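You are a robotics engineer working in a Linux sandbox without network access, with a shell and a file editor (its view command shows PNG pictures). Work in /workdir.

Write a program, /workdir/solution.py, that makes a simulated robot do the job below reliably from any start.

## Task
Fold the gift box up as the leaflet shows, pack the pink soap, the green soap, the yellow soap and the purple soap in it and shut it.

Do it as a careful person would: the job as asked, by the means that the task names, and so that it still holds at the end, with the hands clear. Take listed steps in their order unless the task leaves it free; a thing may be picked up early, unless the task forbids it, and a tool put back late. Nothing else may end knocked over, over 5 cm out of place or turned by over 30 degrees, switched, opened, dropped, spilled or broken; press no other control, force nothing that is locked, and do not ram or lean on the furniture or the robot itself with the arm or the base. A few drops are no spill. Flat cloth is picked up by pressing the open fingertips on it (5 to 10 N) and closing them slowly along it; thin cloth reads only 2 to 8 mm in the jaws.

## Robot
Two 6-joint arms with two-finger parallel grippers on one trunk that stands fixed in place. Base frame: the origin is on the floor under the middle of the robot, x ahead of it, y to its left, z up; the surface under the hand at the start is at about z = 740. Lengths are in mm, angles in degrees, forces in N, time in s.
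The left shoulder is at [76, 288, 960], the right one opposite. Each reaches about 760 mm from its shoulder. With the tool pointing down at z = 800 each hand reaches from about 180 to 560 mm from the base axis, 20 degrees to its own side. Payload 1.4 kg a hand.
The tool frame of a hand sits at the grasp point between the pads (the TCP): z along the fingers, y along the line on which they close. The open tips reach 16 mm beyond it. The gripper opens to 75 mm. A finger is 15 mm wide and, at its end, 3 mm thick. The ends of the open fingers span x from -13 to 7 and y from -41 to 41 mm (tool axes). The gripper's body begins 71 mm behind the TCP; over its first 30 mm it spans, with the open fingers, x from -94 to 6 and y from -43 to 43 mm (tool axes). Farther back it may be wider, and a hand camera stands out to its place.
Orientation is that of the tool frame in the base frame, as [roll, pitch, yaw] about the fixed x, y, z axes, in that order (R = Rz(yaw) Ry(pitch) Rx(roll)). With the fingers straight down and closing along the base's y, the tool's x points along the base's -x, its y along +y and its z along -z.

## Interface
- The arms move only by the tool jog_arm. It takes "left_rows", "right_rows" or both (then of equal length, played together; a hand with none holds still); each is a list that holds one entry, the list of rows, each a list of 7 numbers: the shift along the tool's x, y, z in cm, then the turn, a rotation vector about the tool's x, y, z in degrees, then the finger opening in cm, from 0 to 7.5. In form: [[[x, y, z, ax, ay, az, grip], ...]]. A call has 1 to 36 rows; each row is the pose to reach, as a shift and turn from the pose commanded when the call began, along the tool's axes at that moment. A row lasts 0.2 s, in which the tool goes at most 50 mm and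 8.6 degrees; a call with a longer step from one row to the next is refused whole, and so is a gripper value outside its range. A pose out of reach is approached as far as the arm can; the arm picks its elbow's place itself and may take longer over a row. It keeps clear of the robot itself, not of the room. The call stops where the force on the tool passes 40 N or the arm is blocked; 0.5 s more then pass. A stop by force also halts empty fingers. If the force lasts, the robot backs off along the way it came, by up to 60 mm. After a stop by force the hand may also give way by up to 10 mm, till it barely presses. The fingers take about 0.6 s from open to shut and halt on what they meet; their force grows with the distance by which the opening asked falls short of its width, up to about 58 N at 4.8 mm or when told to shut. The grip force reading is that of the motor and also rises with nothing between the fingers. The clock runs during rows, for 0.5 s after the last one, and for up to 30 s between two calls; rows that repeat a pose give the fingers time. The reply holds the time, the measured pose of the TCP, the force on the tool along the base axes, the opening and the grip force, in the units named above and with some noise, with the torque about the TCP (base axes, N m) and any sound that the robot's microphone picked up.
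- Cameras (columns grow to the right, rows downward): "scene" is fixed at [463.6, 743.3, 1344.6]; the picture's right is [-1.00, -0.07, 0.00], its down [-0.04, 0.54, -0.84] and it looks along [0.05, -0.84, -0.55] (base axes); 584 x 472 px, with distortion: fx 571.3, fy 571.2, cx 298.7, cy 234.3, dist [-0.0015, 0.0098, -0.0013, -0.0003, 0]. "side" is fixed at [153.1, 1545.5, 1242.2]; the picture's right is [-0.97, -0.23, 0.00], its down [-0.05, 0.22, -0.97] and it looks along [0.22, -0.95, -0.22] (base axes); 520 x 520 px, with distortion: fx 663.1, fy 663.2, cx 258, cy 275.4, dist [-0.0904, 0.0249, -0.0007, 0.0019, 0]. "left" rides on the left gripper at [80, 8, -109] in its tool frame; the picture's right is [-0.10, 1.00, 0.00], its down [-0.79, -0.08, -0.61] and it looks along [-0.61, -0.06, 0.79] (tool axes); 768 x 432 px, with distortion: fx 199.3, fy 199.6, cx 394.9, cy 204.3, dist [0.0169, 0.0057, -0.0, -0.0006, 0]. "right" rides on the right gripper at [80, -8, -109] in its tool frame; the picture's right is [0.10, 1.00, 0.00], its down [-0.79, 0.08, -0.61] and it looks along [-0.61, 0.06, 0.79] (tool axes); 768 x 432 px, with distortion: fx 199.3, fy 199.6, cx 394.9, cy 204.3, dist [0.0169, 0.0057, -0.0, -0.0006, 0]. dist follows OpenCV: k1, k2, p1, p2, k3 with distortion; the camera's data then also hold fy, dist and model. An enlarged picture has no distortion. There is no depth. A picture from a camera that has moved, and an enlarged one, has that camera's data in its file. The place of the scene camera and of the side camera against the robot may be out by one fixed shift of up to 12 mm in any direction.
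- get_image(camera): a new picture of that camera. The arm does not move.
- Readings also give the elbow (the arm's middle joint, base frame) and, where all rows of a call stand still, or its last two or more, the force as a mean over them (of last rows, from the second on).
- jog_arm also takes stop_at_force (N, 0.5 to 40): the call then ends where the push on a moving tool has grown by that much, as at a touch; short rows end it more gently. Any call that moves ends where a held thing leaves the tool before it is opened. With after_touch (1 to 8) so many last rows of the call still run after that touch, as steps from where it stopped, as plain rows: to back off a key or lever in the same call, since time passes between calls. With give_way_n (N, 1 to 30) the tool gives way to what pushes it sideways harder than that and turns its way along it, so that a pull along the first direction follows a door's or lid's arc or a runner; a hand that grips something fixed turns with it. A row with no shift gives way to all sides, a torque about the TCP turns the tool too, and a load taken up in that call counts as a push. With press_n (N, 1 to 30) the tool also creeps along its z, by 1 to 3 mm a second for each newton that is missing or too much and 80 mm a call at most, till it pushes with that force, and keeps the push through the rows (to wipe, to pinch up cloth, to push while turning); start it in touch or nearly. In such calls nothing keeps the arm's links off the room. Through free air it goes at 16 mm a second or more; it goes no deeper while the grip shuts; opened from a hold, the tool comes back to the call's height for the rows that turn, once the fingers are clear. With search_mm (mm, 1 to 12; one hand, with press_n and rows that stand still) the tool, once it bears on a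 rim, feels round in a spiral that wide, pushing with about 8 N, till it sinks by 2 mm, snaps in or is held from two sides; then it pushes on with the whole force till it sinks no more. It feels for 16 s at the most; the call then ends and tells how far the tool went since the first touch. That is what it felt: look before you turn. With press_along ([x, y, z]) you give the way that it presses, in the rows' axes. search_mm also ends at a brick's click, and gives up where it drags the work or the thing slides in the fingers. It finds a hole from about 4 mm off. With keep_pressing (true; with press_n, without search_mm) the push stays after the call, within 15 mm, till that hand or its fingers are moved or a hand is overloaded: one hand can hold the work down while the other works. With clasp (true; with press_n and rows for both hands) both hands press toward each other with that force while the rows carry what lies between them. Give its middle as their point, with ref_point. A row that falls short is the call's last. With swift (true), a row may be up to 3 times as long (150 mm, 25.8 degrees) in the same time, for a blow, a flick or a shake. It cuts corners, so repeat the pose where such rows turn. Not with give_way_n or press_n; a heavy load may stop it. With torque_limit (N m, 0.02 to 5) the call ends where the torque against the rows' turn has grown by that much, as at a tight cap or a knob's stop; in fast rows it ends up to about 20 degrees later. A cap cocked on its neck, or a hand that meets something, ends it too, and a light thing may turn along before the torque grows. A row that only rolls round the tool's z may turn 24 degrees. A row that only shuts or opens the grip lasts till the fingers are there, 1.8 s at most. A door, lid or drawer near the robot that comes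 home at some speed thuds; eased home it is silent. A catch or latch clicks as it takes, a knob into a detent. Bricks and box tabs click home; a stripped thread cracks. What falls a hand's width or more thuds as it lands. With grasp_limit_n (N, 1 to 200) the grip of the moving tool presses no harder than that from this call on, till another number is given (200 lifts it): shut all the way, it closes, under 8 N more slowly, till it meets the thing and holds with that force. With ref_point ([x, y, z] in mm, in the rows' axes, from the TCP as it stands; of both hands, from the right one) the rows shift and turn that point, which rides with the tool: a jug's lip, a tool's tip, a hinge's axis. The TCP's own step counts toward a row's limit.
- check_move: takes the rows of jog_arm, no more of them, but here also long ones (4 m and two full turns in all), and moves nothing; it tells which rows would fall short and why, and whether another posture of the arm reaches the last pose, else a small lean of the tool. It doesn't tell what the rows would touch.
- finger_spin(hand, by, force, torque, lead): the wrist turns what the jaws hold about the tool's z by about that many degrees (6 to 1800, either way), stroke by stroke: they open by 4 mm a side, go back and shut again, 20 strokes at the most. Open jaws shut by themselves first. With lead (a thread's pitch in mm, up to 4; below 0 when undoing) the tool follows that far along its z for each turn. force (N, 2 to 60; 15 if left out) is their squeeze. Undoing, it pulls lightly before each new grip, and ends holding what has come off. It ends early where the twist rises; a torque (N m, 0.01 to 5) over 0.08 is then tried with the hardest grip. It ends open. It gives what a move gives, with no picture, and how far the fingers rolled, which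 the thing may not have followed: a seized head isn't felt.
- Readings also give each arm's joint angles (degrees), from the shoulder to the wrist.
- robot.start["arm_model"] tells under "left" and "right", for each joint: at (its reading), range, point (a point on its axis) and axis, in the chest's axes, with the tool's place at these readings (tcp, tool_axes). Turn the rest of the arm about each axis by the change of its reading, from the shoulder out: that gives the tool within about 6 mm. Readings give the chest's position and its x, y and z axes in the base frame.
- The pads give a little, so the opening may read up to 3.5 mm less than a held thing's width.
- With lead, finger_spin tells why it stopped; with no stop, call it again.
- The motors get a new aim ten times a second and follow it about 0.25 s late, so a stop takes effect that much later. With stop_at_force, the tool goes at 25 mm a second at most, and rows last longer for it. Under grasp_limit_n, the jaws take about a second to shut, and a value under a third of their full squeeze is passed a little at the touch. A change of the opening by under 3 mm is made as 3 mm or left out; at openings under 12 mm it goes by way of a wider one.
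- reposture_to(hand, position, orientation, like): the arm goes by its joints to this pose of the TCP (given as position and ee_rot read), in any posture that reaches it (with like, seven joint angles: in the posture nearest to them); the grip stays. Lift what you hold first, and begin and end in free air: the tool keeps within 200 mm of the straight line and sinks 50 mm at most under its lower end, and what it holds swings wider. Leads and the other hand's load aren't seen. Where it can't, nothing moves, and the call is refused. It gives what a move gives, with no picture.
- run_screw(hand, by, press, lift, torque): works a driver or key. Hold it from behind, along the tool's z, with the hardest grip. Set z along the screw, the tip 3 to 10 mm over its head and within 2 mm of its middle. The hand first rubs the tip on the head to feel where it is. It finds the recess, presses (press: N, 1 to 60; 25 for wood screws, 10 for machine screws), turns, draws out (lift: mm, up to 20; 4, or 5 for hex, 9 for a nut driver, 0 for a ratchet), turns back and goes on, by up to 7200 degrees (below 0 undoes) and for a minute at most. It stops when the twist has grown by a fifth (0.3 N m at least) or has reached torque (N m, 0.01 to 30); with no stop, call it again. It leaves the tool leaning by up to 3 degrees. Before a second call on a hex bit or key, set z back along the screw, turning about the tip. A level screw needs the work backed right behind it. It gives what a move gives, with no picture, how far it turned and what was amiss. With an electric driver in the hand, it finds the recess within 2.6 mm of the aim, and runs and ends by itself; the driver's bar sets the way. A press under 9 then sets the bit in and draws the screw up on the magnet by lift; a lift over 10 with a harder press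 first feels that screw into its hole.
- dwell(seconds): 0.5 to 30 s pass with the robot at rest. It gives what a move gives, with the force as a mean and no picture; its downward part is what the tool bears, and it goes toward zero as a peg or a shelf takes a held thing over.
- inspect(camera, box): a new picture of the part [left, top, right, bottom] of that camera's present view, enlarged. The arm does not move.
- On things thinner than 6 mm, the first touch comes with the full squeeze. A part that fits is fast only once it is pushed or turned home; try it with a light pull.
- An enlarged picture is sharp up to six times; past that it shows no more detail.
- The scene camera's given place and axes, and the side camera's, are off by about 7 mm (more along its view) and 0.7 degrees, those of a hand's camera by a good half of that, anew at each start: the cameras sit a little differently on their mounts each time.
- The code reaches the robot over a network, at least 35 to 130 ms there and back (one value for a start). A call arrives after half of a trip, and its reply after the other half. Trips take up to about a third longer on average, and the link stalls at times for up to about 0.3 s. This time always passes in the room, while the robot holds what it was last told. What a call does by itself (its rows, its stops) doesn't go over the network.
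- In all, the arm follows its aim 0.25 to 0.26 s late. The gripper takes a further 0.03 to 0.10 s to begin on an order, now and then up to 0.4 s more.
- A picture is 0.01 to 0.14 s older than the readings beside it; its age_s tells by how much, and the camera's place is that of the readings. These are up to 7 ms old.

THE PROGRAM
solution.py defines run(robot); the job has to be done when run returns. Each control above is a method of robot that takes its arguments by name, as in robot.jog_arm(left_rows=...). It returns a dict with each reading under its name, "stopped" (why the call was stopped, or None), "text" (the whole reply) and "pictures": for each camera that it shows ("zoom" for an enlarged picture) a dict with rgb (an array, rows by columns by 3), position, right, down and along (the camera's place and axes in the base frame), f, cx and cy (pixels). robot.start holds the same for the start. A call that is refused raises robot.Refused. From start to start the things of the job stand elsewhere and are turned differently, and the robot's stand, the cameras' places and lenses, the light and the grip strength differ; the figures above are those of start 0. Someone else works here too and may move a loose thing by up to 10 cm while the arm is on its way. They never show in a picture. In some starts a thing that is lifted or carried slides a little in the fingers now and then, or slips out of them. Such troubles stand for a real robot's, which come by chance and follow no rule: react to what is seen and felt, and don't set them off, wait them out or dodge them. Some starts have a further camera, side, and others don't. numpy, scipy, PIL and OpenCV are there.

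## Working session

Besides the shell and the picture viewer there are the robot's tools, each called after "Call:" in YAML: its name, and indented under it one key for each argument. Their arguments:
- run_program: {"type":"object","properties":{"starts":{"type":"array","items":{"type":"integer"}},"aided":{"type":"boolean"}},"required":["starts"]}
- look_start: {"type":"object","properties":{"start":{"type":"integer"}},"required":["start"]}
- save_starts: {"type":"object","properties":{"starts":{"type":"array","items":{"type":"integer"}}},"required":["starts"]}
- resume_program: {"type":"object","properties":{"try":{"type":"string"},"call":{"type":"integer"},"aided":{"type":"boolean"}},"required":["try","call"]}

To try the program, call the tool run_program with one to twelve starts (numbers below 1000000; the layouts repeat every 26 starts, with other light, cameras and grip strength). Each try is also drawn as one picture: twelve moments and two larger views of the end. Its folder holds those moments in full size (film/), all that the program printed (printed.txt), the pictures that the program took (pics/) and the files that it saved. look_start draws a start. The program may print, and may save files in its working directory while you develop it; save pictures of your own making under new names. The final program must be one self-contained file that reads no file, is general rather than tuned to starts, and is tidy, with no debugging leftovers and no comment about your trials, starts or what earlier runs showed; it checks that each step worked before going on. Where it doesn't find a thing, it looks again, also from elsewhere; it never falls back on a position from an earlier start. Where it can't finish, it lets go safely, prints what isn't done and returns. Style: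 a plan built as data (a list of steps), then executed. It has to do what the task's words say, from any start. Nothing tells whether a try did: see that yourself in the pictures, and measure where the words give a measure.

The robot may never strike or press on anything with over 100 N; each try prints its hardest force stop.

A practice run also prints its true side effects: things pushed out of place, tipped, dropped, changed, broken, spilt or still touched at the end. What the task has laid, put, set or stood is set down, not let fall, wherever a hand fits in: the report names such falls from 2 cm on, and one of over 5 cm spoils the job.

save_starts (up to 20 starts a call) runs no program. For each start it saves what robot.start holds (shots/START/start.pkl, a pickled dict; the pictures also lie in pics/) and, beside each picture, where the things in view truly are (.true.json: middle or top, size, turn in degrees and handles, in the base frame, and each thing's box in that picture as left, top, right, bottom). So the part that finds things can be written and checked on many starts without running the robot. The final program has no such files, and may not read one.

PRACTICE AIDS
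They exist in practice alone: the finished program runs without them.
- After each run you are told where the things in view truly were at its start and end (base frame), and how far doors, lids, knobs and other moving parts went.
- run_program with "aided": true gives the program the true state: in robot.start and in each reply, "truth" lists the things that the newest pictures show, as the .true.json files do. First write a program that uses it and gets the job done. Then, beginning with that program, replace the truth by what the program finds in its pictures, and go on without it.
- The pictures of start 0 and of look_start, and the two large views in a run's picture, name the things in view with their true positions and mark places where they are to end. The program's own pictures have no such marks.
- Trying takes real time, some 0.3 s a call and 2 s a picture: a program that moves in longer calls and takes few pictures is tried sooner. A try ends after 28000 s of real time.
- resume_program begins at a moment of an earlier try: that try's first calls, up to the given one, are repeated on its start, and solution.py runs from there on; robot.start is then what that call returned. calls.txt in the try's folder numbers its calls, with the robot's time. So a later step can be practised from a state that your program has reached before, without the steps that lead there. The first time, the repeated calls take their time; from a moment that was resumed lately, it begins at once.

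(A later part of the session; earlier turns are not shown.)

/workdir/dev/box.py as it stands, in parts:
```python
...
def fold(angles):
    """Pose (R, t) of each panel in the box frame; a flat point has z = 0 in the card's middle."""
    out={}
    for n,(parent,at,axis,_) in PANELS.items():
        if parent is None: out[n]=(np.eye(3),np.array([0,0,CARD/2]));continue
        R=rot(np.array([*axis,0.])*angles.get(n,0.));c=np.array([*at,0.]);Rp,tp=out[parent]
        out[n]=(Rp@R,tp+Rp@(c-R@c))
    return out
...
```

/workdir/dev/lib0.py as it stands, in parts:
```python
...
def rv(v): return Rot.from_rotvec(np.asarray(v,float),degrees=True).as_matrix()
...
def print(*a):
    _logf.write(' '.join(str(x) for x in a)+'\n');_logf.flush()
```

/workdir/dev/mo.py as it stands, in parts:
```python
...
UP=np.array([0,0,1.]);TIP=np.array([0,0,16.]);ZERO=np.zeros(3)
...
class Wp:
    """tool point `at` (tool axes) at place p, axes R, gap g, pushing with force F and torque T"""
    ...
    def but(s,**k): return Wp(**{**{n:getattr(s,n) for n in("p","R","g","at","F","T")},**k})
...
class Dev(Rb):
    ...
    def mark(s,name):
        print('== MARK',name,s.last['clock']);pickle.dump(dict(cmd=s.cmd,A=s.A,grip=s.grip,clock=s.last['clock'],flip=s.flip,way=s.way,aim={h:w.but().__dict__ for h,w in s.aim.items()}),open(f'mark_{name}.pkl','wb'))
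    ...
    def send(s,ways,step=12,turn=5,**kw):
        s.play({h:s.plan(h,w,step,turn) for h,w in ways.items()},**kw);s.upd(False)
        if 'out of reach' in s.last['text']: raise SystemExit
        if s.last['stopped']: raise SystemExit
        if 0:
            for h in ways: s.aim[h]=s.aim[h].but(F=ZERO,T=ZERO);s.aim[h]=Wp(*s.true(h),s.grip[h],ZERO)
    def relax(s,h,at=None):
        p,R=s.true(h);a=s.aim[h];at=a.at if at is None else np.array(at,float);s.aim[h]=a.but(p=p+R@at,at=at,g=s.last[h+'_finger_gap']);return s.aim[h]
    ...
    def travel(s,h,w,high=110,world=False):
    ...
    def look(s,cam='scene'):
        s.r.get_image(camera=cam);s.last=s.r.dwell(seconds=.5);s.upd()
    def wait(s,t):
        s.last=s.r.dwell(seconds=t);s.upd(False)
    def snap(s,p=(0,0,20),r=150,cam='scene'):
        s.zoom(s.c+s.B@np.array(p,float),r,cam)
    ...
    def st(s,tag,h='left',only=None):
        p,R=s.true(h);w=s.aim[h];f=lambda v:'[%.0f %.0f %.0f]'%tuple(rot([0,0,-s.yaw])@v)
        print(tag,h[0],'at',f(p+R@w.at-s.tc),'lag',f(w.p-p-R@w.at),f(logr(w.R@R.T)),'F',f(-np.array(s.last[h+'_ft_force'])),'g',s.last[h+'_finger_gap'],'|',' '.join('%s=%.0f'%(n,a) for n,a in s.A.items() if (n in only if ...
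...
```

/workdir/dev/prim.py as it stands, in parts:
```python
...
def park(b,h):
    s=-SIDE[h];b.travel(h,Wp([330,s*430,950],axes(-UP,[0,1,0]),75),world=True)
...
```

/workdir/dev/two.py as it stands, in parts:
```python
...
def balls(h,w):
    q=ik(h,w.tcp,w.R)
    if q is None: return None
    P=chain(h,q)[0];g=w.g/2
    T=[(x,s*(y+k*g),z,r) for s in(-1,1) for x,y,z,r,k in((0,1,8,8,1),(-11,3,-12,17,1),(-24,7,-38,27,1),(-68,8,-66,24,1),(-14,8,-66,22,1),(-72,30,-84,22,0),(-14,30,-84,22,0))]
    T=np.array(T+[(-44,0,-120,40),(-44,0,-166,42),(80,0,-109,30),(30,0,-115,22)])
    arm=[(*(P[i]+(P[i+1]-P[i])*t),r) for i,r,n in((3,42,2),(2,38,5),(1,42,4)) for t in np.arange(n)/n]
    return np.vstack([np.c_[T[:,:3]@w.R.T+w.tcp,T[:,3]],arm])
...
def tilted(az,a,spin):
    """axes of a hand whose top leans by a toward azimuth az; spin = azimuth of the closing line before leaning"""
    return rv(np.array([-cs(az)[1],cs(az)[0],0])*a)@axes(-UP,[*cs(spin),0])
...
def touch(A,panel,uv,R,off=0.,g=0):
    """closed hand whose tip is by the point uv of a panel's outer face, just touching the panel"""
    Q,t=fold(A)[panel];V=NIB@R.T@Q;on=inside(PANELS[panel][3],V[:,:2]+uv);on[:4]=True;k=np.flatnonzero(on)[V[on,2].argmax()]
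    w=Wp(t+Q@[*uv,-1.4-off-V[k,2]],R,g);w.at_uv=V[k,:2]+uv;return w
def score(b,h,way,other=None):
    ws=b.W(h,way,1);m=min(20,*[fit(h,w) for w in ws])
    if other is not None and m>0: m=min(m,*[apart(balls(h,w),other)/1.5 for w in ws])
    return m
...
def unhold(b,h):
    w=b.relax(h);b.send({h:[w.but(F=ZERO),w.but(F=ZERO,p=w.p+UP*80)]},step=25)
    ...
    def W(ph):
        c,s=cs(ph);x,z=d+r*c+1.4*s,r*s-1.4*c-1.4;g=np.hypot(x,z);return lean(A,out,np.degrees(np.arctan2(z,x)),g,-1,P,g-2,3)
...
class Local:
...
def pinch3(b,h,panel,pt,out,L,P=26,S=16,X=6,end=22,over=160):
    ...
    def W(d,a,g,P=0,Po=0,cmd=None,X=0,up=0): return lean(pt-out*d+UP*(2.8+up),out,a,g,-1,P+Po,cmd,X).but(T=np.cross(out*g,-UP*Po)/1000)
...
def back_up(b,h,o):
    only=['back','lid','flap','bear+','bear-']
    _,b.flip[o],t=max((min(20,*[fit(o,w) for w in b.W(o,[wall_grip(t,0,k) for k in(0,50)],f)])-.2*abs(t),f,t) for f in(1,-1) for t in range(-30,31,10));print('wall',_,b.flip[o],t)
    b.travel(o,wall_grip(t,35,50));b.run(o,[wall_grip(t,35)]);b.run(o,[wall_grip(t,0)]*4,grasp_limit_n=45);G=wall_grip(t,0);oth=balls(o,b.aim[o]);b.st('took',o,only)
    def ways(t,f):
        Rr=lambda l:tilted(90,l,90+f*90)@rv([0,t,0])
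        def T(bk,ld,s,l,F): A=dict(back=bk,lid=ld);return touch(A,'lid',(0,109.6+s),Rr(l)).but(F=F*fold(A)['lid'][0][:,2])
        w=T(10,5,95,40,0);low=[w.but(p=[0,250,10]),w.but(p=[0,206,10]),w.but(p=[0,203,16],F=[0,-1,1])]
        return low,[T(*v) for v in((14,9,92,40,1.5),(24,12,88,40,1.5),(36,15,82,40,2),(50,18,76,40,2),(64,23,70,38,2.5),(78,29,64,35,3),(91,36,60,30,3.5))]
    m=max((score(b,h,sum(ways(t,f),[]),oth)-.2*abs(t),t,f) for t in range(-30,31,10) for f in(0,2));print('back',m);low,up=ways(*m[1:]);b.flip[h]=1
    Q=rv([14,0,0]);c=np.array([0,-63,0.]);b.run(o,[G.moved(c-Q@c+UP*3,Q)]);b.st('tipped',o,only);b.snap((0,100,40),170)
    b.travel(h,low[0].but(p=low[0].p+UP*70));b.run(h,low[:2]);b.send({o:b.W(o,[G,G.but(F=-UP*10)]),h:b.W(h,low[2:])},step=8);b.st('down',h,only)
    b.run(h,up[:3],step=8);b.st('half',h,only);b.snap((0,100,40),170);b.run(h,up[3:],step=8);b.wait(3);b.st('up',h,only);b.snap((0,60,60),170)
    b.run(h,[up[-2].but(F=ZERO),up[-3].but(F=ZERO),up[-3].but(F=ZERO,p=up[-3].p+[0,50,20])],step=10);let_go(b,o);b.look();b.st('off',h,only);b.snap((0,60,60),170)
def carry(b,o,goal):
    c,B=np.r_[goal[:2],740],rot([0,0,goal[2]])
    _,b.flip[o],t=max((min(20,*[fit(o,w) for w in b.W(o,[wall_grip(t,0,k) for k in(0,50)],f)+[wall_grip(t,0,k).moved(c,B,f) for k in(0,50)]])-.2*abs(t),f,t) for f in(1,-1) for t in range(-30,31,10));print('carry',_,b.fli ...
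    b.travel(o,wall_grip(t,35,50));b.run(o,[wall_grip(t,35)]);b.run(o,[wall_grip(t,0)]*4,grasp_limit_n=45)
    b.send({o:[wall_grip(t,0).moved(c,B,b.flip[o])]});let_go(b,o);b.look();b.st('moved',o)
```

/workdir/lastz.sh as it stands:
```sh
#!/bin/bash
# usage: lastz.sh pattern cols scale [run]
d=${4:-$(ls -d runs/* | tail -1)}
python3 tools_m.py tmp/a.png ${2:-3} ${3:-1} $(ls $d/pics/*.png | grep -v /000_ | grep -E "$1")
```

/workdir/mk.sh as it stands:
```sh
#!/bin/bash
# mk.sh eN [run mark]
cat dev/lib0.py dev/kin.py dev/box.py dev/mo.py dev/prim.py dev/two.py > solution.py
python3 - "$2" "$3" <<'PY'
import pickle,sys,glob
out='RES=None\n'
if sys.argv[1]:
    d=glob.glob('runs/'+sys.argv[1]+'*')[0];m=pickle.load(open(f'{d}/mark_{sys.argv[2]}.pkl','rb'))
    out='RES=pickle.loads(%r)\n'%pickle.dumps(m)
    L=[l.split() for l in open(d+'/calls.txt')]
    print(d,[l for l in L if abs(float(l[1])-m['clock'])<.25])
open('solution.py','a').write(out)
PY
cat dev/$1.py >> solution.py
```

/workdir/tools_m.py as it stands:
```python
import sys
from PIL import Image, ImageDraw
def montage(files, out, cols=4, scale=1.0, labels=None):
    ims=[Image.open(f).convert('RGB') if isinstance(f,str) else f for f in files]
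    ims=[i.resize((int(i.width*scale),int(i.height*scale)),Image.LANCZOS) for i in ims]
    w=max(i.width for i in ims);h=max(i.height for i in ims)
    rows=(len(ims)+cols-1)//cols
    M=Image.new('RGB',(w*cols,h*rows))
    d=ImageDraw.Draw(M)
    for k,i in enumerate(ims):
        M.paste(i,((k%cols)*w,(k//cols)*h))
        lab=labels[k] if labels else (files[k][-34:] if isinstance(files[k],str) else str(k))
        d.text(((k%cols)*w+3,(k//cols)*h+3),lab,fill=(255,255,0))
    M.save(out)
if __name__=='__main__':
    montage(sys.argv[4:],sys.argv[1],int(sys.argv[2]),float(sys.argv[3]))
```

View /workdir/tmp/a.png

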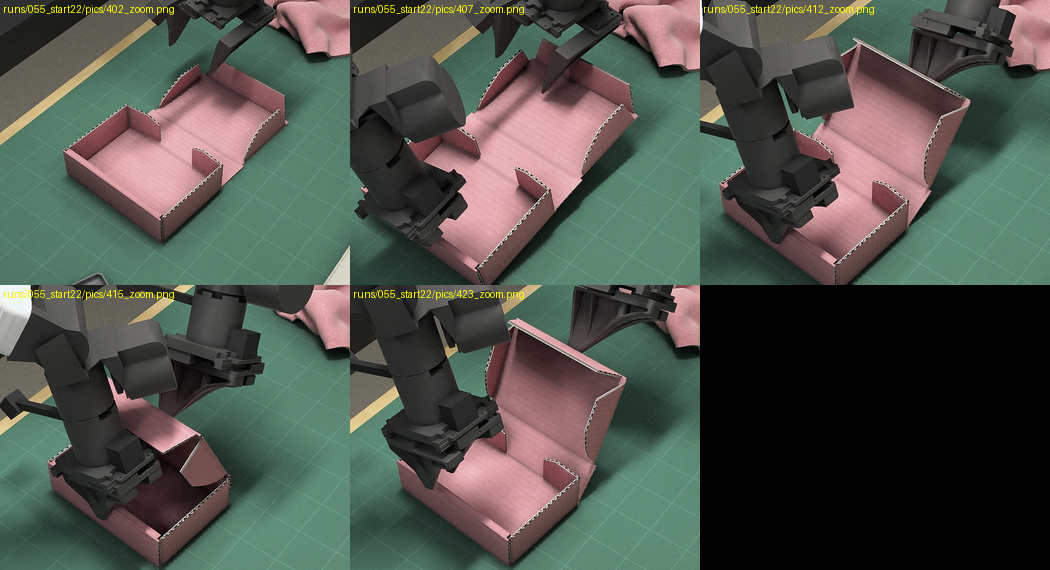

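```bash
cd /workdir; python3 - <<'E'
s=open('dev/two.py').read()
s=s.replace("(36,15,82,40,2),(50,18,76,40,2),(64,23,70,38,2.5),(78,29,64,35,3),(91,36,60,30,3.5))","(36,14,80,40,2),(50,15,62,40,2),(64,15,42,40,2.5),(76,15,32,40,3),(86,16,28,40,3.5))")
s=s.replace("b.run(h,[up[-2].but(F=ZERO),up[-3].but(F=ZERO),up[-3].but(F=ZERO,p=up[-3].p+[0,50,20])],step=10)","b.run(h,[up[-2].but(F=ZERO),up[-3].but(F=ZERO),up[-3].but(F=ZERO,p=up[-3].p+[0,90,0])],step=10)")
s+='''
def shut(b,h,o):
    only=['back','lid','flap','wing+','wing-']
    m=max((score(b,o,[Wp([0,-58.5,52],tilted(-90,40,90+f*90)@rv([0,t,0]),0)])-.2*abs(t),t,f) for t in range(-30,31,10) for f in(0,2));print('holder',m);b.flip[o]=1
    H=Wp([0,-59.5,52],tilted(-90,40,90+m[2]*90)@rv([0,m[1],0]),0);b.travel(o,H.but(p=H.p+UP*25));b.run(o,[H,H.but(F=[0,2,-12])]);b.st('hold',o,only);oth=balls(o,b.aim[o])
    def ways(t,f):
        Rr=lambda l:tilted(90,l,90+f*90)@rv([0,t,0])
        def T(bk,ld,s,l,F,off=0): A=dict(back=bk,lid=ld);return touch(A,'lid',(0,109.6+s),Rr(l),off).but(F=F*fold(A)['lid'][0][:,2])
        return [T(45,8,75,45,0,15)]+[T(*v) for v in((55,15,75,45,1),(70,26,75,40,1.5),(84,40,75,35,2),(89,54,75,30,2.5),(90,64,75,25,3),(90,72,75,20,3),(90,80,78,20,3),(90,90,80,20,4))]
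    m=max((score(b,h,ways(t,f),oth)-.2*abs(t),t,f) for t in range(-30,31,10) for f in(0,2));print('shut',m);ws=ways(*m[1:]);b.flip[h]=1
    def note(t): b.snap((0,0,55),120);b.r.get_image(camera='scene');b.wait(.5);b.st(t,h,only)
    b.send({h:b.W(h,[ws[0].but(p=ws[0].p+[0,50,0]),ws[0]])});b.run(h,ws[1:5],step=8);note('54');b.mark('half')
    for w in ws[5:]: b.run(h,[w],step=4);note('on')
    unhold(b,o);w=ws[-1];b.run(h,[w.but(p=w.p+[0,-22,0]),w.but(p=w.p+[0,-22,0],F=-UP*15)]);b.wait(3);note('pressed');unhold(b,h);b.wait(5);note('off')
'''
open('dev/two.py','w').write(s)
E
cat > dev/e9.py <<'E'
def run(robot):
    b=Dev(robot);h='left'
    pinch3(b,h,'flap',(0,222.6,0),(0,1,0),40.3,26,15,5,over=172)
    back_up(b,h,'right');b.mark('back');shut(b,h,'right')
E
./mk.sh e9 055 wings; python3 tmp/mock.py 428 126 -4 | grep -v flips | tail -7
```

```text
runs/055_start22 [['351', '669.1', 's', 'dwell'], ['352', '669.2', 's', 'get_image']]
wall 16.0 1 20
back (18.0, -10, 0)
== MARK back 0
holder (20.0, 0, 0)
shut (18.0, -10, 0)
== MARK half 0
```

Call:
resume_program:
  try: "055_start22"
  call: 351
  aided: true

```text
start 22: the program ran to its end; ended at 773 s after 65 calls; force stops 0; side effects: rounds tray was pushed out of place; gift box lid is still touched; picture: runs/056_start22/film.png
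truly, at the start (base frame, mm): gift box middle [401.0, 130.0, 741.0], turned -90.0 degrees; soap middle [421.0, -88.0, 754.0], turned 79.0 degrees; gift box inside top [403.0, 130.0, 743.0], turned -90.0 degrees; soap middle [488.0, -101.0, 754.0], turned 119.0 degrees; soap middle [554.0, -113.0, 754.0], turned 159.0 degrees; soap middle [621.0, -126.0, 754.0], turned -161.0 degrees; gift box front wall middle [316.0, 130.0, 741.0], turned to -0.0 degrees (shut 90.0, open 0.0); gift box left front ear middle [314.0, 241.0, 741.0], turned to -0.0 degrees (shut 90.0, open 0.0); gift box left side middle [402.0, 241.0, 741.0], turned to -0.0 degrees (shut 90.0, open 0.0); gift box wall top middle [288.0, 130.0, 741.0], turned to -0.0 degrees (shut 90.0, open 0.0); gift box inner wall middle [261.0, 130.0, 741.0], turned to -0.0 degrees (shut 90.0, open 0.0); gift box back wall middle [487.0, 130.0, 741.0], turned to -0.0 degrees (shut 90.0, open 0.0); gift box left back ear middle [487.0, 240.0, 741.0], turned to 0.0 degrees (shut 90.0, open 0.0); gift box right front ear middle [314.0, 20.0, 741.0], turned to -0.0 degrees (shut 90.0, open 0.0); gift box right side middle [401.0, 19.0, 741.0], turned to -0.0 degrees (shut 90.0, open 0.0); soap tray middle [521.0, -107.0, 745.0], turned -101.0 degrees
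truly, at the end (base frame, mm): gift box middle [429.0, 90.0, 741.0], turned -2.0 degrees; soap middle [499.0, -79.0, 754.0], turned 67.0 degrees; gift box inside top [429.0, 92.0, 743.0], turned -2.0 degrees; soap middle [562.0, -105.0, 754.0], turned 107.0 degrees; soap middle [624.0, -131.0, 754.0], turned 147.0 degrees; soap middle [687.0, -157.0, 754.0], turned -173.0 degrees; gift box lid flap middle [428.0, 72.0, 851.0], turned to 102.6 degrees (shut 90.0, open 0.0); gift box lid middle [431.0, 122.0, 828.0], turned to 58.6 degrees (shut 90.0, open 0.0); gift box wall top middle [427.0, 31.0, 790.0], turned to 86.9 degrees (shut 90.0, open 0.0); gift box left lid wing middle [351.0, 112.0, 818.0], turned to 98.7 degrees (shut 90.0, open 0.0); gift box right lid wing middle [510.0, 105.0, 818.0], turned to 96.7 degrees (shut 90.0, open 0.0); gift box inner wall middle [427.0, 35.0, 766.0], turned to 92.3 degrees (shut 90.0, open 0.0); gift box front wall middle [427.0, 28.0, 766.0], turned to 89.4 degrees (shut 90.0, open 0.0); gift box back wall middle [432.0, 157.0, 765.0], turned to 76.5 degrees (shut 90.0, open 0.0); gift box left front ear middle [369.0, 34.0, 766.0], turned to 89.6 degrees (shut 90.0, open 0.0); gift box right front ear middle [484.0, 29.0, 766.0], turned to 89.6 degrees (shut 90.0, open 0.0)
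truly, parts that move: gift box front wall turns from 90 (shut) to 0 (open) degrees: -0 at the start, -0 to 90.5 on the way, 89.4 at the end; gift box left front ear turns from 90 (shut) to 0 (open) degrees: -0 at the start, -0 to 89.6 on the way, 89.6 at the end; gift box left side turns from 90 (shut) to 0 (open) degrees: -0 at the start, -0 to 89.7 on the way, 89.7 at the end; gift box wall top turns from 90 (shut) to 0 (open) degrees: -0 at the start, -0 to 90.6 on the way, 86.9 at the end; gift box inner wall turns from 90 (shut) to 0 (open) degrees: -0 at the start, -0 to 92.4 on the way, 92.3 at the end; gift box back wall turns from 90 (shut) to 0 (open) degrees: -0 at the start, -0.3 to 90.5 on the way, 76.5 at the end; gift box left back ear turns from 90 (shut) to 0 (open) degrees: 0 at the start, 0 to 90.1 on the way, 88.7 at the end; gift box right front ear turns from 90 (shut) to 0 (open) degrees: -0 at the start, -0 to 90 on the way, 89.6 at the end
```

```bash
cd /workdir; d=$(ls -d runs/* | tail -1); cat $d/log.txt | sed 's/np.float64//g' | cut -c1-150| grep -v '^ squeezed' | grep -v flips; cat $d/printed.txt | tail -5; ./lastz.sh zoom 4 0.55
```

```text
 held l at [-2 166 3] lag [-0 -0 -0] [-1 0 0] F [-1 -2 -21] g 26.4 | flap=172 | 428 126 -4 
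off l at [1 167 68] lag [-1 -0 1] [0 0 0] F [-2 1 1] g 75.0 | flap=103 | 428 126 -4 
wall 16.0 1 20
took r at [1 -61 19] lag [-0 -2 1] [-0 0 0] F [-1 -0 0] g 8.8 | back=-0 lid=-0 flap=103 bear+=84 bear-=82 | 428 130 -4 
back (18.0, -10, 0)
tipped r at [1 -62 20] lag [1 2 4] [1 -0 0] F [-0 -0 2] g 8.8 | back=-0 lid=-0 flap=103 bear+=84 bear-=82 | 426 123 -4 13
down l at [-3 200 16] lag [3 5 -0] [1 -1 -0] F [-2 -3 1] g 0.0 | back=-0 lid=10 flap=103 bear+=84 bear-=82 | 428 124 -4 
half l at [-0 159 86] lag [0 2 -1] [1 0 -0] F [-1 -3 1] g 0.0 | back=-0 lid=26 flap=103 bear+=84 bear-=82 | 428 124 -4 
up l at [-5 59 77] lag [5 6 1] [1 -1 1] F [-1 -2 0] g 0.0 | back=90 lid=18 flap=103 bear+=90 bear-=90 | 428 124 -4 
off l at [1 187 84] lag [-1 0 1] [0 -0 0] F [1 1 0] g 0.0 | back=90 lid=10 flap=103 bear+=90 bear-=90 | 428 124 -4 
== MARK back 729.2
holder (20.0, 0, 0)
hold r at [-2 -58 53] lag [2 -2 -1] [-0 0 -0] F [-1 2 -13] g 0.0 | back=90 lid=10 flap=103 wing+=97 wing-=99 | 428 124 -4 
shut (18.0, -10, 0)
54 l at [-3 7 91] lag [3 -3 6] [-1 -0 0] F [1 -2 -1] g 0.0 | back=90 lid=56 flap=103 wing+=97 wing-=99 | 428 124 -4 
== MARK half 743.5
on l at [-2 -3 79] lag [2 -2 6] [-1 -1 -0] F [2 -2 -2] g 0.0 | back=90 lid=68 flap=103 wing+=97 wing-=99 | 428 124 -4 
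on l at [-3 -6 71] lag [3 -2 4] [-1 -1 0] F [2 -2 -2] g 0.0 | back=90 lid=75 flap=103 wing+=97 wing-=99 | 428 124 -4 
on l at [-3 -10 59] lag [3 -5 7] [-1 -1 -0] F [0 -1 -3] g 0.0 | back=90 lid=85 flap=103 wing+=97 wing-=99 | 428 124 -4 
on l at [-4 -11 48] lag [4 -7 5] [-2 -1 -0] F [2 -1 -5] g 0.0 | back=90 lid=94 flap=103 wing+=97 wing-=99 | 428 124 -4 
pressed l at [-3 -13 48] lag [1 -8 5] [-2 -1 -0] F [1 -2 -14] g 0.0 | back=90 lid=94 flap=104 wing+=97 wing-=99 | 429 104 -4 
off l at [-4 1 127] lag [0 -0 1] [-0 0 -0] F [-0 -0 1] g 0.0 | back=76 lid=59 flap=103 wing+=97 wing-=99 | 429 90 -2 
```

View /workdir/tmp/a.png

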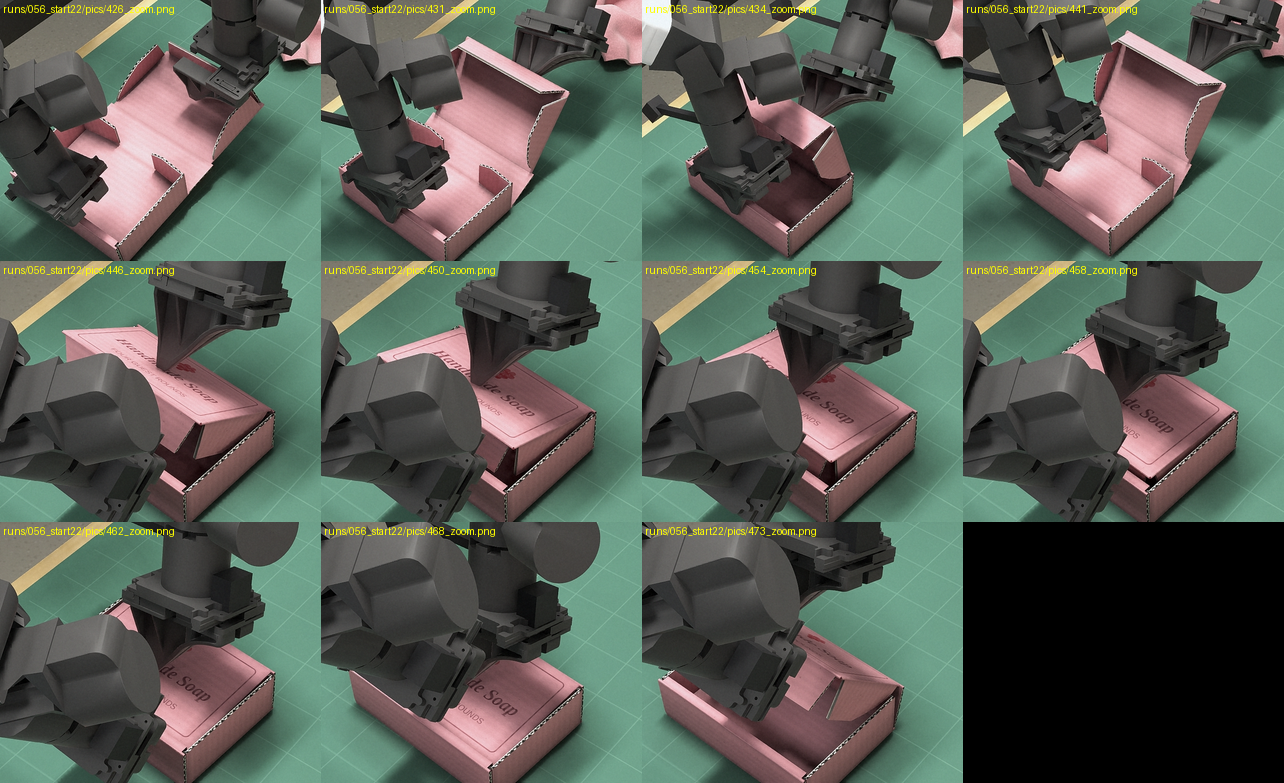

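```bash
cd /workdir
for r in 054 055 056; do ls -l --time-style=full-iso runs/${r}_start22/{solution.py,log.txt,film.png,hist.pkl} | awk '{print $7,$9}'; done; ls -l --time-style=full-iso runs/015_*/{solution.py,film.png} | awk '{print $7,$9}'; ls -l --time-style=full-iso runs/055_start22/pics/*.png | awk '{print $7,$9}' | head -30 | tail -8; ls -l --time-style=full-iso solution.py
```

```text
00:00:00.000000000 runs/054_start22/film.png
01:16:20.684603527 runs/054_start22/hist.pkl
01:16:20.684603527 runs/054_start22/log.txt
01:13:23.224179861 runs/054_start22/solution.py
00:00:00.000000000 runs/055_start22/film.png
01:26:35.941571050 runs/055_start22/hist.pkl
01:26:39.643989700 runs/055_start22/log.txt
01:19:06.684798236 runs/055_start22/solution.py
00:00:00.000000000 runs/056_start22/film.png
01:37:20.288657101 runs/056_start22/hist.pkl
01:37:30.621807608 runs/056_start22/log.txt
01:29:51.602758368 runs/056_start22/solution.py
00:00:00.000000000 runs/015_start22/film.png
21:34:53.244486498 runs/015_start22/solution.py
00:00:00.000000000 runs/015_start9/film.png
21:34:54.894968787 runs/015_start9/solution.py
00:00:00.000000000 runs/055_start22/pics/399_scene.png
00:00:00.000000000 runs/055_start22/pics/401_scene.png
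00:00:00.000000000 runs/055_start22/pics/402_zoom.png
00:00:00.000000000 runs/055_start22/pics/407_zoom.png
00:00:00.000000000 runs/055_start22/pics/412_zoom.png
00:00:00.000000000 runs/055_start22/pics/415_zoom.png
00:00:00.000000000 runs/055_start22/pics/421_scene.png
00:00:00.000000000 runs/055_start22/pics/423_zoom.png
-rw-r--r-- 1 agent agent 39928 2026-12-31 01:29:29.059997799 +0000 solution.py
```

```bash
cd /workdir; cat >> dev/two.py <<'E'
def shut2(b,h,o):
    only=['back','lid','flap','wing+','wing-']
    def note(t): b.snap((0,0,55),120);b.r.get_image(camera=o);b.wait(.5);b.st(t,h,only);b.st(t,o,[])
    Ro=lambda l,t,f:tilted(-90,l,90+f*90)@rv([0,t,0])
    def P(el,fl,r,F,R,off=0): A=dict(back=90,lid=90-el,flap=fl);return touch(A,'flap',(0,222.6+r),R,off).but(F=F*fold(A)['flap'][0][:,2])
    def push(R): return [P(32,57,25,0,R,12),P(32,62,25,1,R),P(30,80,25,3.5,R),P(27,95,25,6,R),P(23,104,25,7,R),P(16,103,25,7,R)]
    m=max((score(b,o,[Wp([0,-58.5,52],Ro(40,t,f),0)]+push(Ro(45,t,f)))-.2*abs(t),t,f) for t in range(-30,31,10) for f in(0,2));print('holder',m);b.flip[o]=1
    H=Wp([0,-59.5,52],Ro(40,*m[1:]),0);ps=push(Ro(45,*m[1:]));b.travel(o,H.but(p=H.p+UP*25));b.run(o,[H,H.but(F=[0,2,-12])]);oth=balls(o,b.aim[o])
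    def ways(t,f):
        Rr=lambda l:tilted(90,l,90+f*90)@rv([0,t,0]);sg=np.sign(Rr(0)[1,1])
        def T(bk,ld,s,l,F,off=0): Q,p=fold(dict(back=bk,lid=ld))['lid'];return Wp(p+Q@[0,109.6+s,-1.4-off],Rr(l),70,(0,-sg*36,16),F*Q[:,2])
        def S(el,Fy=0,Fz=0):
            l=np.interp(el,[0,16,24,32],[15,30,37,43]);p=np.array([0,65,34.]);w=Wp(p,Rr(l),70,(0,sg*35,16),[0,-Fy,-Fz]);return w.but(T=np.cross(w.R@[0,-sg*70,0],[0,0,-Fz])/1000)
        return [T(45,8,58,55,0,15)]+[T(*v) for v in((55,14,58,52,1),(70,24,58,48,2),(84,36,58,45,3),(89,48,58,43,3))]+[S(32,1,3.5)],S
    m=max((score(b,h,ways(t,f)[0],oth)-.2*abs(t),t,f) for t in range(-30,31,10) for f in(0,2));print('shut',m);ws,S=ways(*m[1:]);b.flip[h]=1
    b.send({h:b.W(h,[ws[0].but(p=ws[0].p+[0,30,0]),ws[0]])});b.run(h,ws[1:],step=8);note('32');b.mark('half')
    b.run(o,[H,H.but(p=H.p+[0,-35,4]),ps[0].but(p=ps[0].p+[0,-40,0]),ps[0]]);note('free')
    for w,el in zip(ps[1:],(32,31,29,25,18)):
        b.send({o:b.W(o,[w]),h:b.W(h,[S(el,-w.F[1]*-1,1.5)])},step=5);note('push')
    w=ps[-1];b.send({o:b.W(o,[w.but(F=ZERO,p=w.p+[0,-4,3]),w.but(F=ZERO,p=w.p+[0,-50,40])]),h:b.W(h,[S(16,0,3),S(15,0,4)])},step=8);note('out')
    b.run(h,[S(7,0,6),S(0,0,9)],step=4);note('home');w=b.relax(h);b.send({h:[w.but(F=ZERO,T=ZERO),w.but(F=ZERO,T=ZERO,p=w.p+[0,10,20]),w.but(F=ZERO,T=ZERO,p=w.p+[0,120,90])]});b.wait(10);note('off')
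E
cat > dev/e9.py <<'E'
def run(robot):
    b=Dev(robot);h='left';park(b,h)
    for n,pt,out,k,goal in(('wing-',(-81.9,180,0),(-1,0,0),.9,88),('wing+',(81.9,180,0),(1,0,0),.9,88),('flap',(0,222.6,0),(0,1,0),1.1,45)):
        if n=='wing+': carry(b,'left',(440,110,48))
        if n=='flap': carry(b,'left',(420,140,0));b.mark('wings')
        for i in range(5):
            if b.A[n]>=goal: break
            pinch3(b,h,n,pt,out,40.3,26*k,13*k if n!='flap' else 16.5,5*k,over=162)
    b.look();b.mark('flap')
    back_up(b,h,'right');b.mark('back');shut2(b,h,'right')
E
./mk.sh e9 046 pressed; python3 tmp/mock.py 420 140 0 | grep -v flips | tail -7
```

```text
runs/046_start22 [['227', '410.5', 's', 'dwell']]
wall 16.0 1 20
back (np.float64(18.484493912251338), 0, 0)
== MARK back 0
holder (20.0, 0, 0)
shut (18.0, -10, 0)
== MARK half 0
```

Call:
resume_program:
  try: "046_start22"
  call: 227
  aided: true

```text
start 22: the program ran to its end; ended at 741 s after 180 calls; force stops 0; side effects: rounds tray was pushed out of place; picture: runs/057_start22/film.png
truly, at the start (base frame, mm): gift box middle [401.0, 130.0, 741.0], turned -90.0 degrees; soap middle [421.0, -88.0, 754.0], turned 79.0 degrees; gift box inside top [403.0, 130.0, 743.0], turned -90.0 degrees; soap middle [488.0, -101.0, 754.0], turned 119.0 degrees; soap middle [554.0, -113.0, 754.0], turned 159.0 degrees; soap middle [621.0, -126.0, 754.0], turned -161.0 degrees; gift box front wall middle [316.0, 130.0, 741.0], turned to -0.0 degrees (shut 90.0, open 0.0); gift box left front ear middle [314.0, 241.0, 741.0], turned to -0.0 degrees (shut 90.0, open 0.0); gift box left side middle [402.0, 241.0, 741.0], turned to -0.0 degrees (shut 90.0, open 0.0); gift box wall top middle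 [288.0, 130.0, 741.0], turned to -0.0 degrees (shut 90.0, open 0.0); gift box inner wall middle [261.0, 130.0, 741.0], turned to -0.0 degrees (shut 90.0, open 0.0); gift box back wall middle [487.0, 130.0, 741.0], turned to -0.0 degrees (shut 90.0, open 0.0); gift box left back ear middle [487.0, 240.0, 741.0], turned to 0.0 degrees (shut 90.0, open 0.0); gift box right front ear middle [314.0, 20.0, 741.0], turned to -0.0 degrees (shut 90.0, open 0.0); gift box right side middle [401.0, 19.0, 741.0], turned to -0.0 degrees (shut 90.0, open 0.0); soap tray middle [521.0, -107.0, 745.0], turned -101.0 degrees
truly, at the end (base frame, mm): gift box middle [421.0, 104.0, 742.0], turned 1.0 degrees; soap middle [499.0, -79.0, 754.0], turned 67.0 degrees; gift box inside top [421.0, 105.0, 743.0], turned 1.0 degrees; soap middle [562.0, -105.0, 754.0], turned 107.0 degrees; soap middle [624.0, -131.0, 754.0], turned 147.0 degrees; soap middle [687.0, -157.0, 754.0], turned -173.0 degrees; gift box wall top middle [421.0, 45.0, 790.0], turned to 87.2 degrees (shut 90.0, open 0.0); gift box front wall middle [421.0, 42.0, 766.0], turned to 89.4 degrees (shut 90.0, open 0.0); gift box inner wall middle [421.0, 49.0, 766.0], turned to 92.0 degrees (shut 90.0, open 0.0); gift box right front ear middle [479.0, 46.0, 766.0], turned to 89.6 degrees (shut 90.0, open 0.0); gift box lid middle [420.0, 186.0, 835.0], turned to 48.0 degrees (shut 90.0, open 0.0); gift box lid flap middle [420.0, 158.0, 897.0], turned to 60.8 degrees (shut 90.0, open 0.0); gift box right side middle [508.0, 104.0, 766.0], turned to 89.2 degrees (shut 90.0, open 0.0); gift box left side middle [334.0, 103.0, 766.0], turned to 89.1 degrees (shut 90.0, open 0.0); gift box right lid wing middle [502.0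, 169.0, 835.0], turned to 92.1 degrees (shut 90.0, open 0.0); gift box left lid wing middle [339.0, 167.0, 835.0], turned to 93.1 degrees (shut 90.0, open 0.0)
truly, parts that move: gift box front wall turns from 90 (shut) to 0 (open) degrees: -0 at the start, -0 to 90.5 on the way, 89.4 at the end; gift box left front ear turns from 90 (shut) to 0 (open) degrees: -0 at the start, -0 to 89.6 on the way, 89.6 at the end; gift box left side turns from 90 (shut) to 0 (open) degrees: -0 at the start, -0 to 89.3 on the way, 89.1 at the end; gift box wall top turns from 90 (shut) to 0 (open) degrees: -0 at the start, -0 to 90.4 on the way, 87.2 at the end; gift box inner wall turns from 90 (shut) to 0 (open) degrees: -0 at the start, -0 to 92.2 on the way, 92 at the end; gift box back wall turns from 90 (shut) to 0 (open) degrees: -0 at the start, -0.2 to 90.5 on the way, 90.5 at the end; gift box left back ear turns from 90 (shut) to 0 (open) degrees: 0 at the start, 0 to 90.1 on the way, 90.1 at the end; gift box right front ear turns from 90 (shut) to 0 (open) degrees: -0 at the start, -0 to 90 on the way, 89.6 at the end
```

```bash
cd /workdir; d=$(ls -d runs/* | tail -1); cat $d/log.txt | sed 's/np.float64//g' | cut -c1-150| grep -v '^ squeezed' | grep -v flips; cat $d/printed.txt | tail -5; ./lastz.sh zoom 5 0.45
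```

```text
 held l at [-61 177 3] lag [6 2 -1] [0 -2 0] F [6 -0 -24] g 61.8 | wing-=44 | 405 147 -1 
off l at [-60 179 67] lag [0 -0 2] [0 -0 -0] F [-1 0 1] g 74.8 | wing-=21 | 405 147 -1 
 held l at [-73 176 7] lag [16 2 -5] [1 -4 -0] F [6 -1 -25] g 49.6 | wing-=71 | 405 147 -2 
off l at [-67 177 68] lag [3 1 1] [0 -0 0] F [-2 -0 0] g 75.0 | wing-=40 | 405 147 -2 
 held l at [-50 178 4] lag [5 2 -1] [0 -1 -1] F [6 -1 -25] g 35.0 | wing-=120 | 404 147 -1 
off l at [-48 180 68] lag [2 -0 1] [-0 -0 0] F [-0 -0 1] g 74.8 | wing-=77 | 404 147 -1 
 held l at [-31 178 3] lag [4 1 -1] [-0 -1 -0] F [0 -1 -18] g 29.2 | wing-=163 | 404 148 -1 
off l at [-31 178 66] lag [0 1 3] [-0 -0 -0] F [-2 0 1] g 74.8 | wing-=94 | 404 148 -1 
carry 19.52702434055186 1 0
moved l at [1 -55 69] lag [0 2 0] [0 -0 -0] F [0 2 0] g 30.4 | front=89 top=89 inner=90 side+=89 side-=89 fear+=90 fear-=90 bear+=85 bear-=82 wing-=94
 held l at [50 180 1] lag [2 2 2] [1 -0 0] F [-5 1 -23] g 51.4 | wing+=8 | 444 104 48 
off l at [59 179 70] lag [-0 -0 -1] [-0 0 -0] F [-0 0 1] g 75.0 | wing+=8 | 444 104 48 
 held l at [53 182 2] lag [-3 3 1] [1 1 0] F [-6 0 -23] g 56.8 | wing+=48 | 444 104 48 
off l at [58 180 69] lag [0 1 -0] [-0 0 -0] F [1 0 2] g 74.6 | wing+=24 | 444 104 48 
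 held l at [50 181 3] lag [-4 2 -0] [1 0 0] F [-7 -0 -24] g 36.8 | wing+=97 | 444 104 48 
off l at [55 180 70] lag [-1 0 -1] [0 0 -0] F [-0 -0 1] g 74.8 | wing+=54 | 444 104 48 
 held l at [35 180 4] lag [-1 3 -1] [0 1 0] F [-1 -0 -17] g 19.8 | wing+=161 | 445 105 48 
off l at [37 179 68] lag [-0 1 1] [-0 -0 0] F [-0 0 1] g 75.0 | wing+=92 | 445 105 48 
carry 18.0 1 10
moved l at [-13 -59 65] lag [-1 0 1] [0 -0 -0] F [-1 0 0] g 29.8 | front=89 top=88 inner=91 side+=89 side-=89 fear+=90 fear-=90 bear+=85 bear-=82 wing
== MARK wings 607.2
 held l at [-4 191 1] lag [-3 -1 -3] [-1 0 1] F [1 -5 -32] g 68.0 | flap=47 | 421 141 0 
off l at [-1 193 67] lag [-1 1 1] [-0 0 0] F [0 0 2] g 75.0 | flap=23 | 421 141 0 
 held l at [-4 188 2] lag [-2 -0 -3] [1 -0 0] F [0 -7 -32] g 41.2 | flap=101 | 421 141 0 
off l at [-0 190 68] lag [-1 0 0] [-0 0 -0] F [-1 -0 -0] g 75.0 | flap=57 | 420 142 0 
== MARK flap 648.0
wall 16.0 1 20
took r at [3 -60 21] lag [-3 -3 -1] [-0 0 -0] F [-1 -1 -1] g 8.8 | back=-0 lid=0 flap=57 bear+=85 bear-=82 | 420 146 0 
back ((18.069545890530136), 0, 0)
tipped r at [3 -62 21] lag [-0 1 2] [1 0 -0] F [2 1 -1] g 8.8 | back=-0 lid=0 flap=57 bear+=85 bear-=82 | 417 140 0 13
down l at [-2 198 18] lag [2 5 -2] [1 -1 -0] F [-2 -2 1] g 0.0 | back=-0 lid=10 flap=59 bear+=85 bear-=82 | 420 142 0 1
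half l at [-0 157 86] lag [0 2 -2] [1 -0 -0] F [-2 -4 -0] g 0.0 | back=-0 lid=26 flap=57 bear+=85 bear-=82 | 420 142 0 1
up l at [-2 56 79] lag [2 6 -2] [1 -0 0] F [-1 -2 -1] g 0.0 | back=90 lid=19 flap=57 bear+=90 bear-=90 | 420 142 0 
off l at [-2 183 86] lag [0 -0 -0] [0 -0 0] F [1 1 -0] g 0.0 | back=45 lid=10 flap=57 bear+=90 bear-=90 | 422 143 0 
== MARK back 685.9
holder (20.0, 0, 0)
shut (18.0, -10, 0)
32 l at [-4 72 30] lag [4 -7 4] [-1 -1 -0] F [0 -3 -5] g 70.0 | back=90 lid=60 flap=57 wing+=92 wing-=94 | 422 143 0 
32 r at [-1 -56 54] lag [1 -4 -2] [-1 0 -0] F [0 2 -13] g 0.0 | front=90 top=87 inner=92 back=90 lid=60 flap=57 side+=89 side-=89 fear+=90 fear-=90 be
== MARK half 699.8
free l at [-4 72 29] lag [4 -4 5] [-1 -1 0] F [0 -2 -3] g 70.0 | back=90 lid=61 flap=56 wing+=92 wing-=94 | 421 140 -1 
free r at [4 -60 113] lag [-2 -0 -1] [-0 0 0] F [1 1 -1] g 0.0 | front=89 top=87 inner=92 back=90 lid=61 flap=56 side+=89 side-=89 fear+=90 fear-=90 b
push l at [-3 72 30] lag [4 -1 4] [-0 -1 0] F [1 -1 0] g 70.0 | back=90 lid=60 flap=62 wing+=92 wing-=94 | 421 137 0 
push r at [3 -51 99] lag [-2 0 -1] [0 0 0] F [2 2 -0] g 0.0 | front=89 top=87 inner=92 back=90 lid=60 flap=62 side+=89 side-=89 fear+=90 fear-=90 bear
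push l at [-4 67 30] lag [6 3 4] [0 -1 0] F [-1 -2 0] g 70.2 | back=89 lid=68 flap=77 wing+=92 wing-=94 | 420 138 0 
push r at [2 -51 84] lag [-0 3 4] [1 -0 0] F [0 4 -2] g 0.0 | front=89 top=87 inner=92 back=89 lid=68 flap=77 side+=89 side-=89 fear+=90 fear-=90 bear
push l at [-5 69 30] lag [9 5 4] [1 -2 1] F [-0 -4 1] g 70.4 | back=84 lid=70 flap=109 wing+=92 wing-=94 | 419 134 1 
push r at [-1 -40 72] lag [3 -1 6] [0 -0 -0] F [1 4 -1] g 0.0 | front=89 top=87 inner=92 back=84 lid=70 flap=109 side+=89 side-=89 fear+=90 fear-=90 b
push l at [-4 70 33] lag [9 13 1] [3 -2 1] F [-1 -4 0] g 70.0 | back=84 lid=69 flap=142 wing+=92 wing-=94 | 418 125 1 
push r at [-0 -23 70] lag [4 -8 -1] [-1 1 -1] F [-0 3 -1] g 0.0 | front=89 top=87 inner=92 back=84 lid=69 flap=142 side+=89 side-=89 fear+=90 fear-=90
push l at [-1 71 40] lag [6 20 -6] [5 -1 1] F [-0 -3 0] g 70.0 | back=85 lid=66 flap=152 wing+=92 wing-=94 | 420 117 2 
push r at [-0 -13 66] lag [1 -13 -10] [-2 1 -1] F [-0 3 -1] g 0.0 | front=89 top=87 inner=92 back=85 lid=66 flap=152 side+=89 side-=89 fear+=90 fear-=
out l at [-1 82 34] lag [2 1 0] [0 -1 -0] F [-0 0 -3] g 70.2 | back=86 lid=76 flap=68 wing+=92 wing-=93 | 421 125 0 
out r at [0 -85 94] lag [1 1 2] [0 -0 0] F [-2 -1 -0] g 0.0 | front=89 top=87 inner=92 back=86 lid=76 flap=68 side+=89 side-=89 fear+=90 fear-=90 bear
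home l at [-1 81 36] lag [2 2 -2] [1 -1 0] F [-0 -2 -11] g 70.2 | back=90 lid=85 flap=33 wing+=92 wing-=93 | 421 125 0 
home r at [0 -85 94] lag [1 1 2] [0 -0 0] F [-1 -1 -0] g 0.0 | front=89 top=87 inner=92 back=90 lid=85 flap=33 side+=89 side-=89 fear+=90 fear-=90 bea
off l at [1 223 127] lag [1 -0 -0] [0 -0 -0] F [0 1 0] g 70.0 | back=90 lid=48 flap=61 wing+=92 wing-=93 | 421 104 1 
off r at [-1 -64 94] lag [1 2 2] [0 -0 0] F [-1 -0 1] g 0.0 | front=89 top=87 inner=92 back=90 lid=48 flap=61 side+=89 side-=89 fear+=90 fear-=90 bear
```

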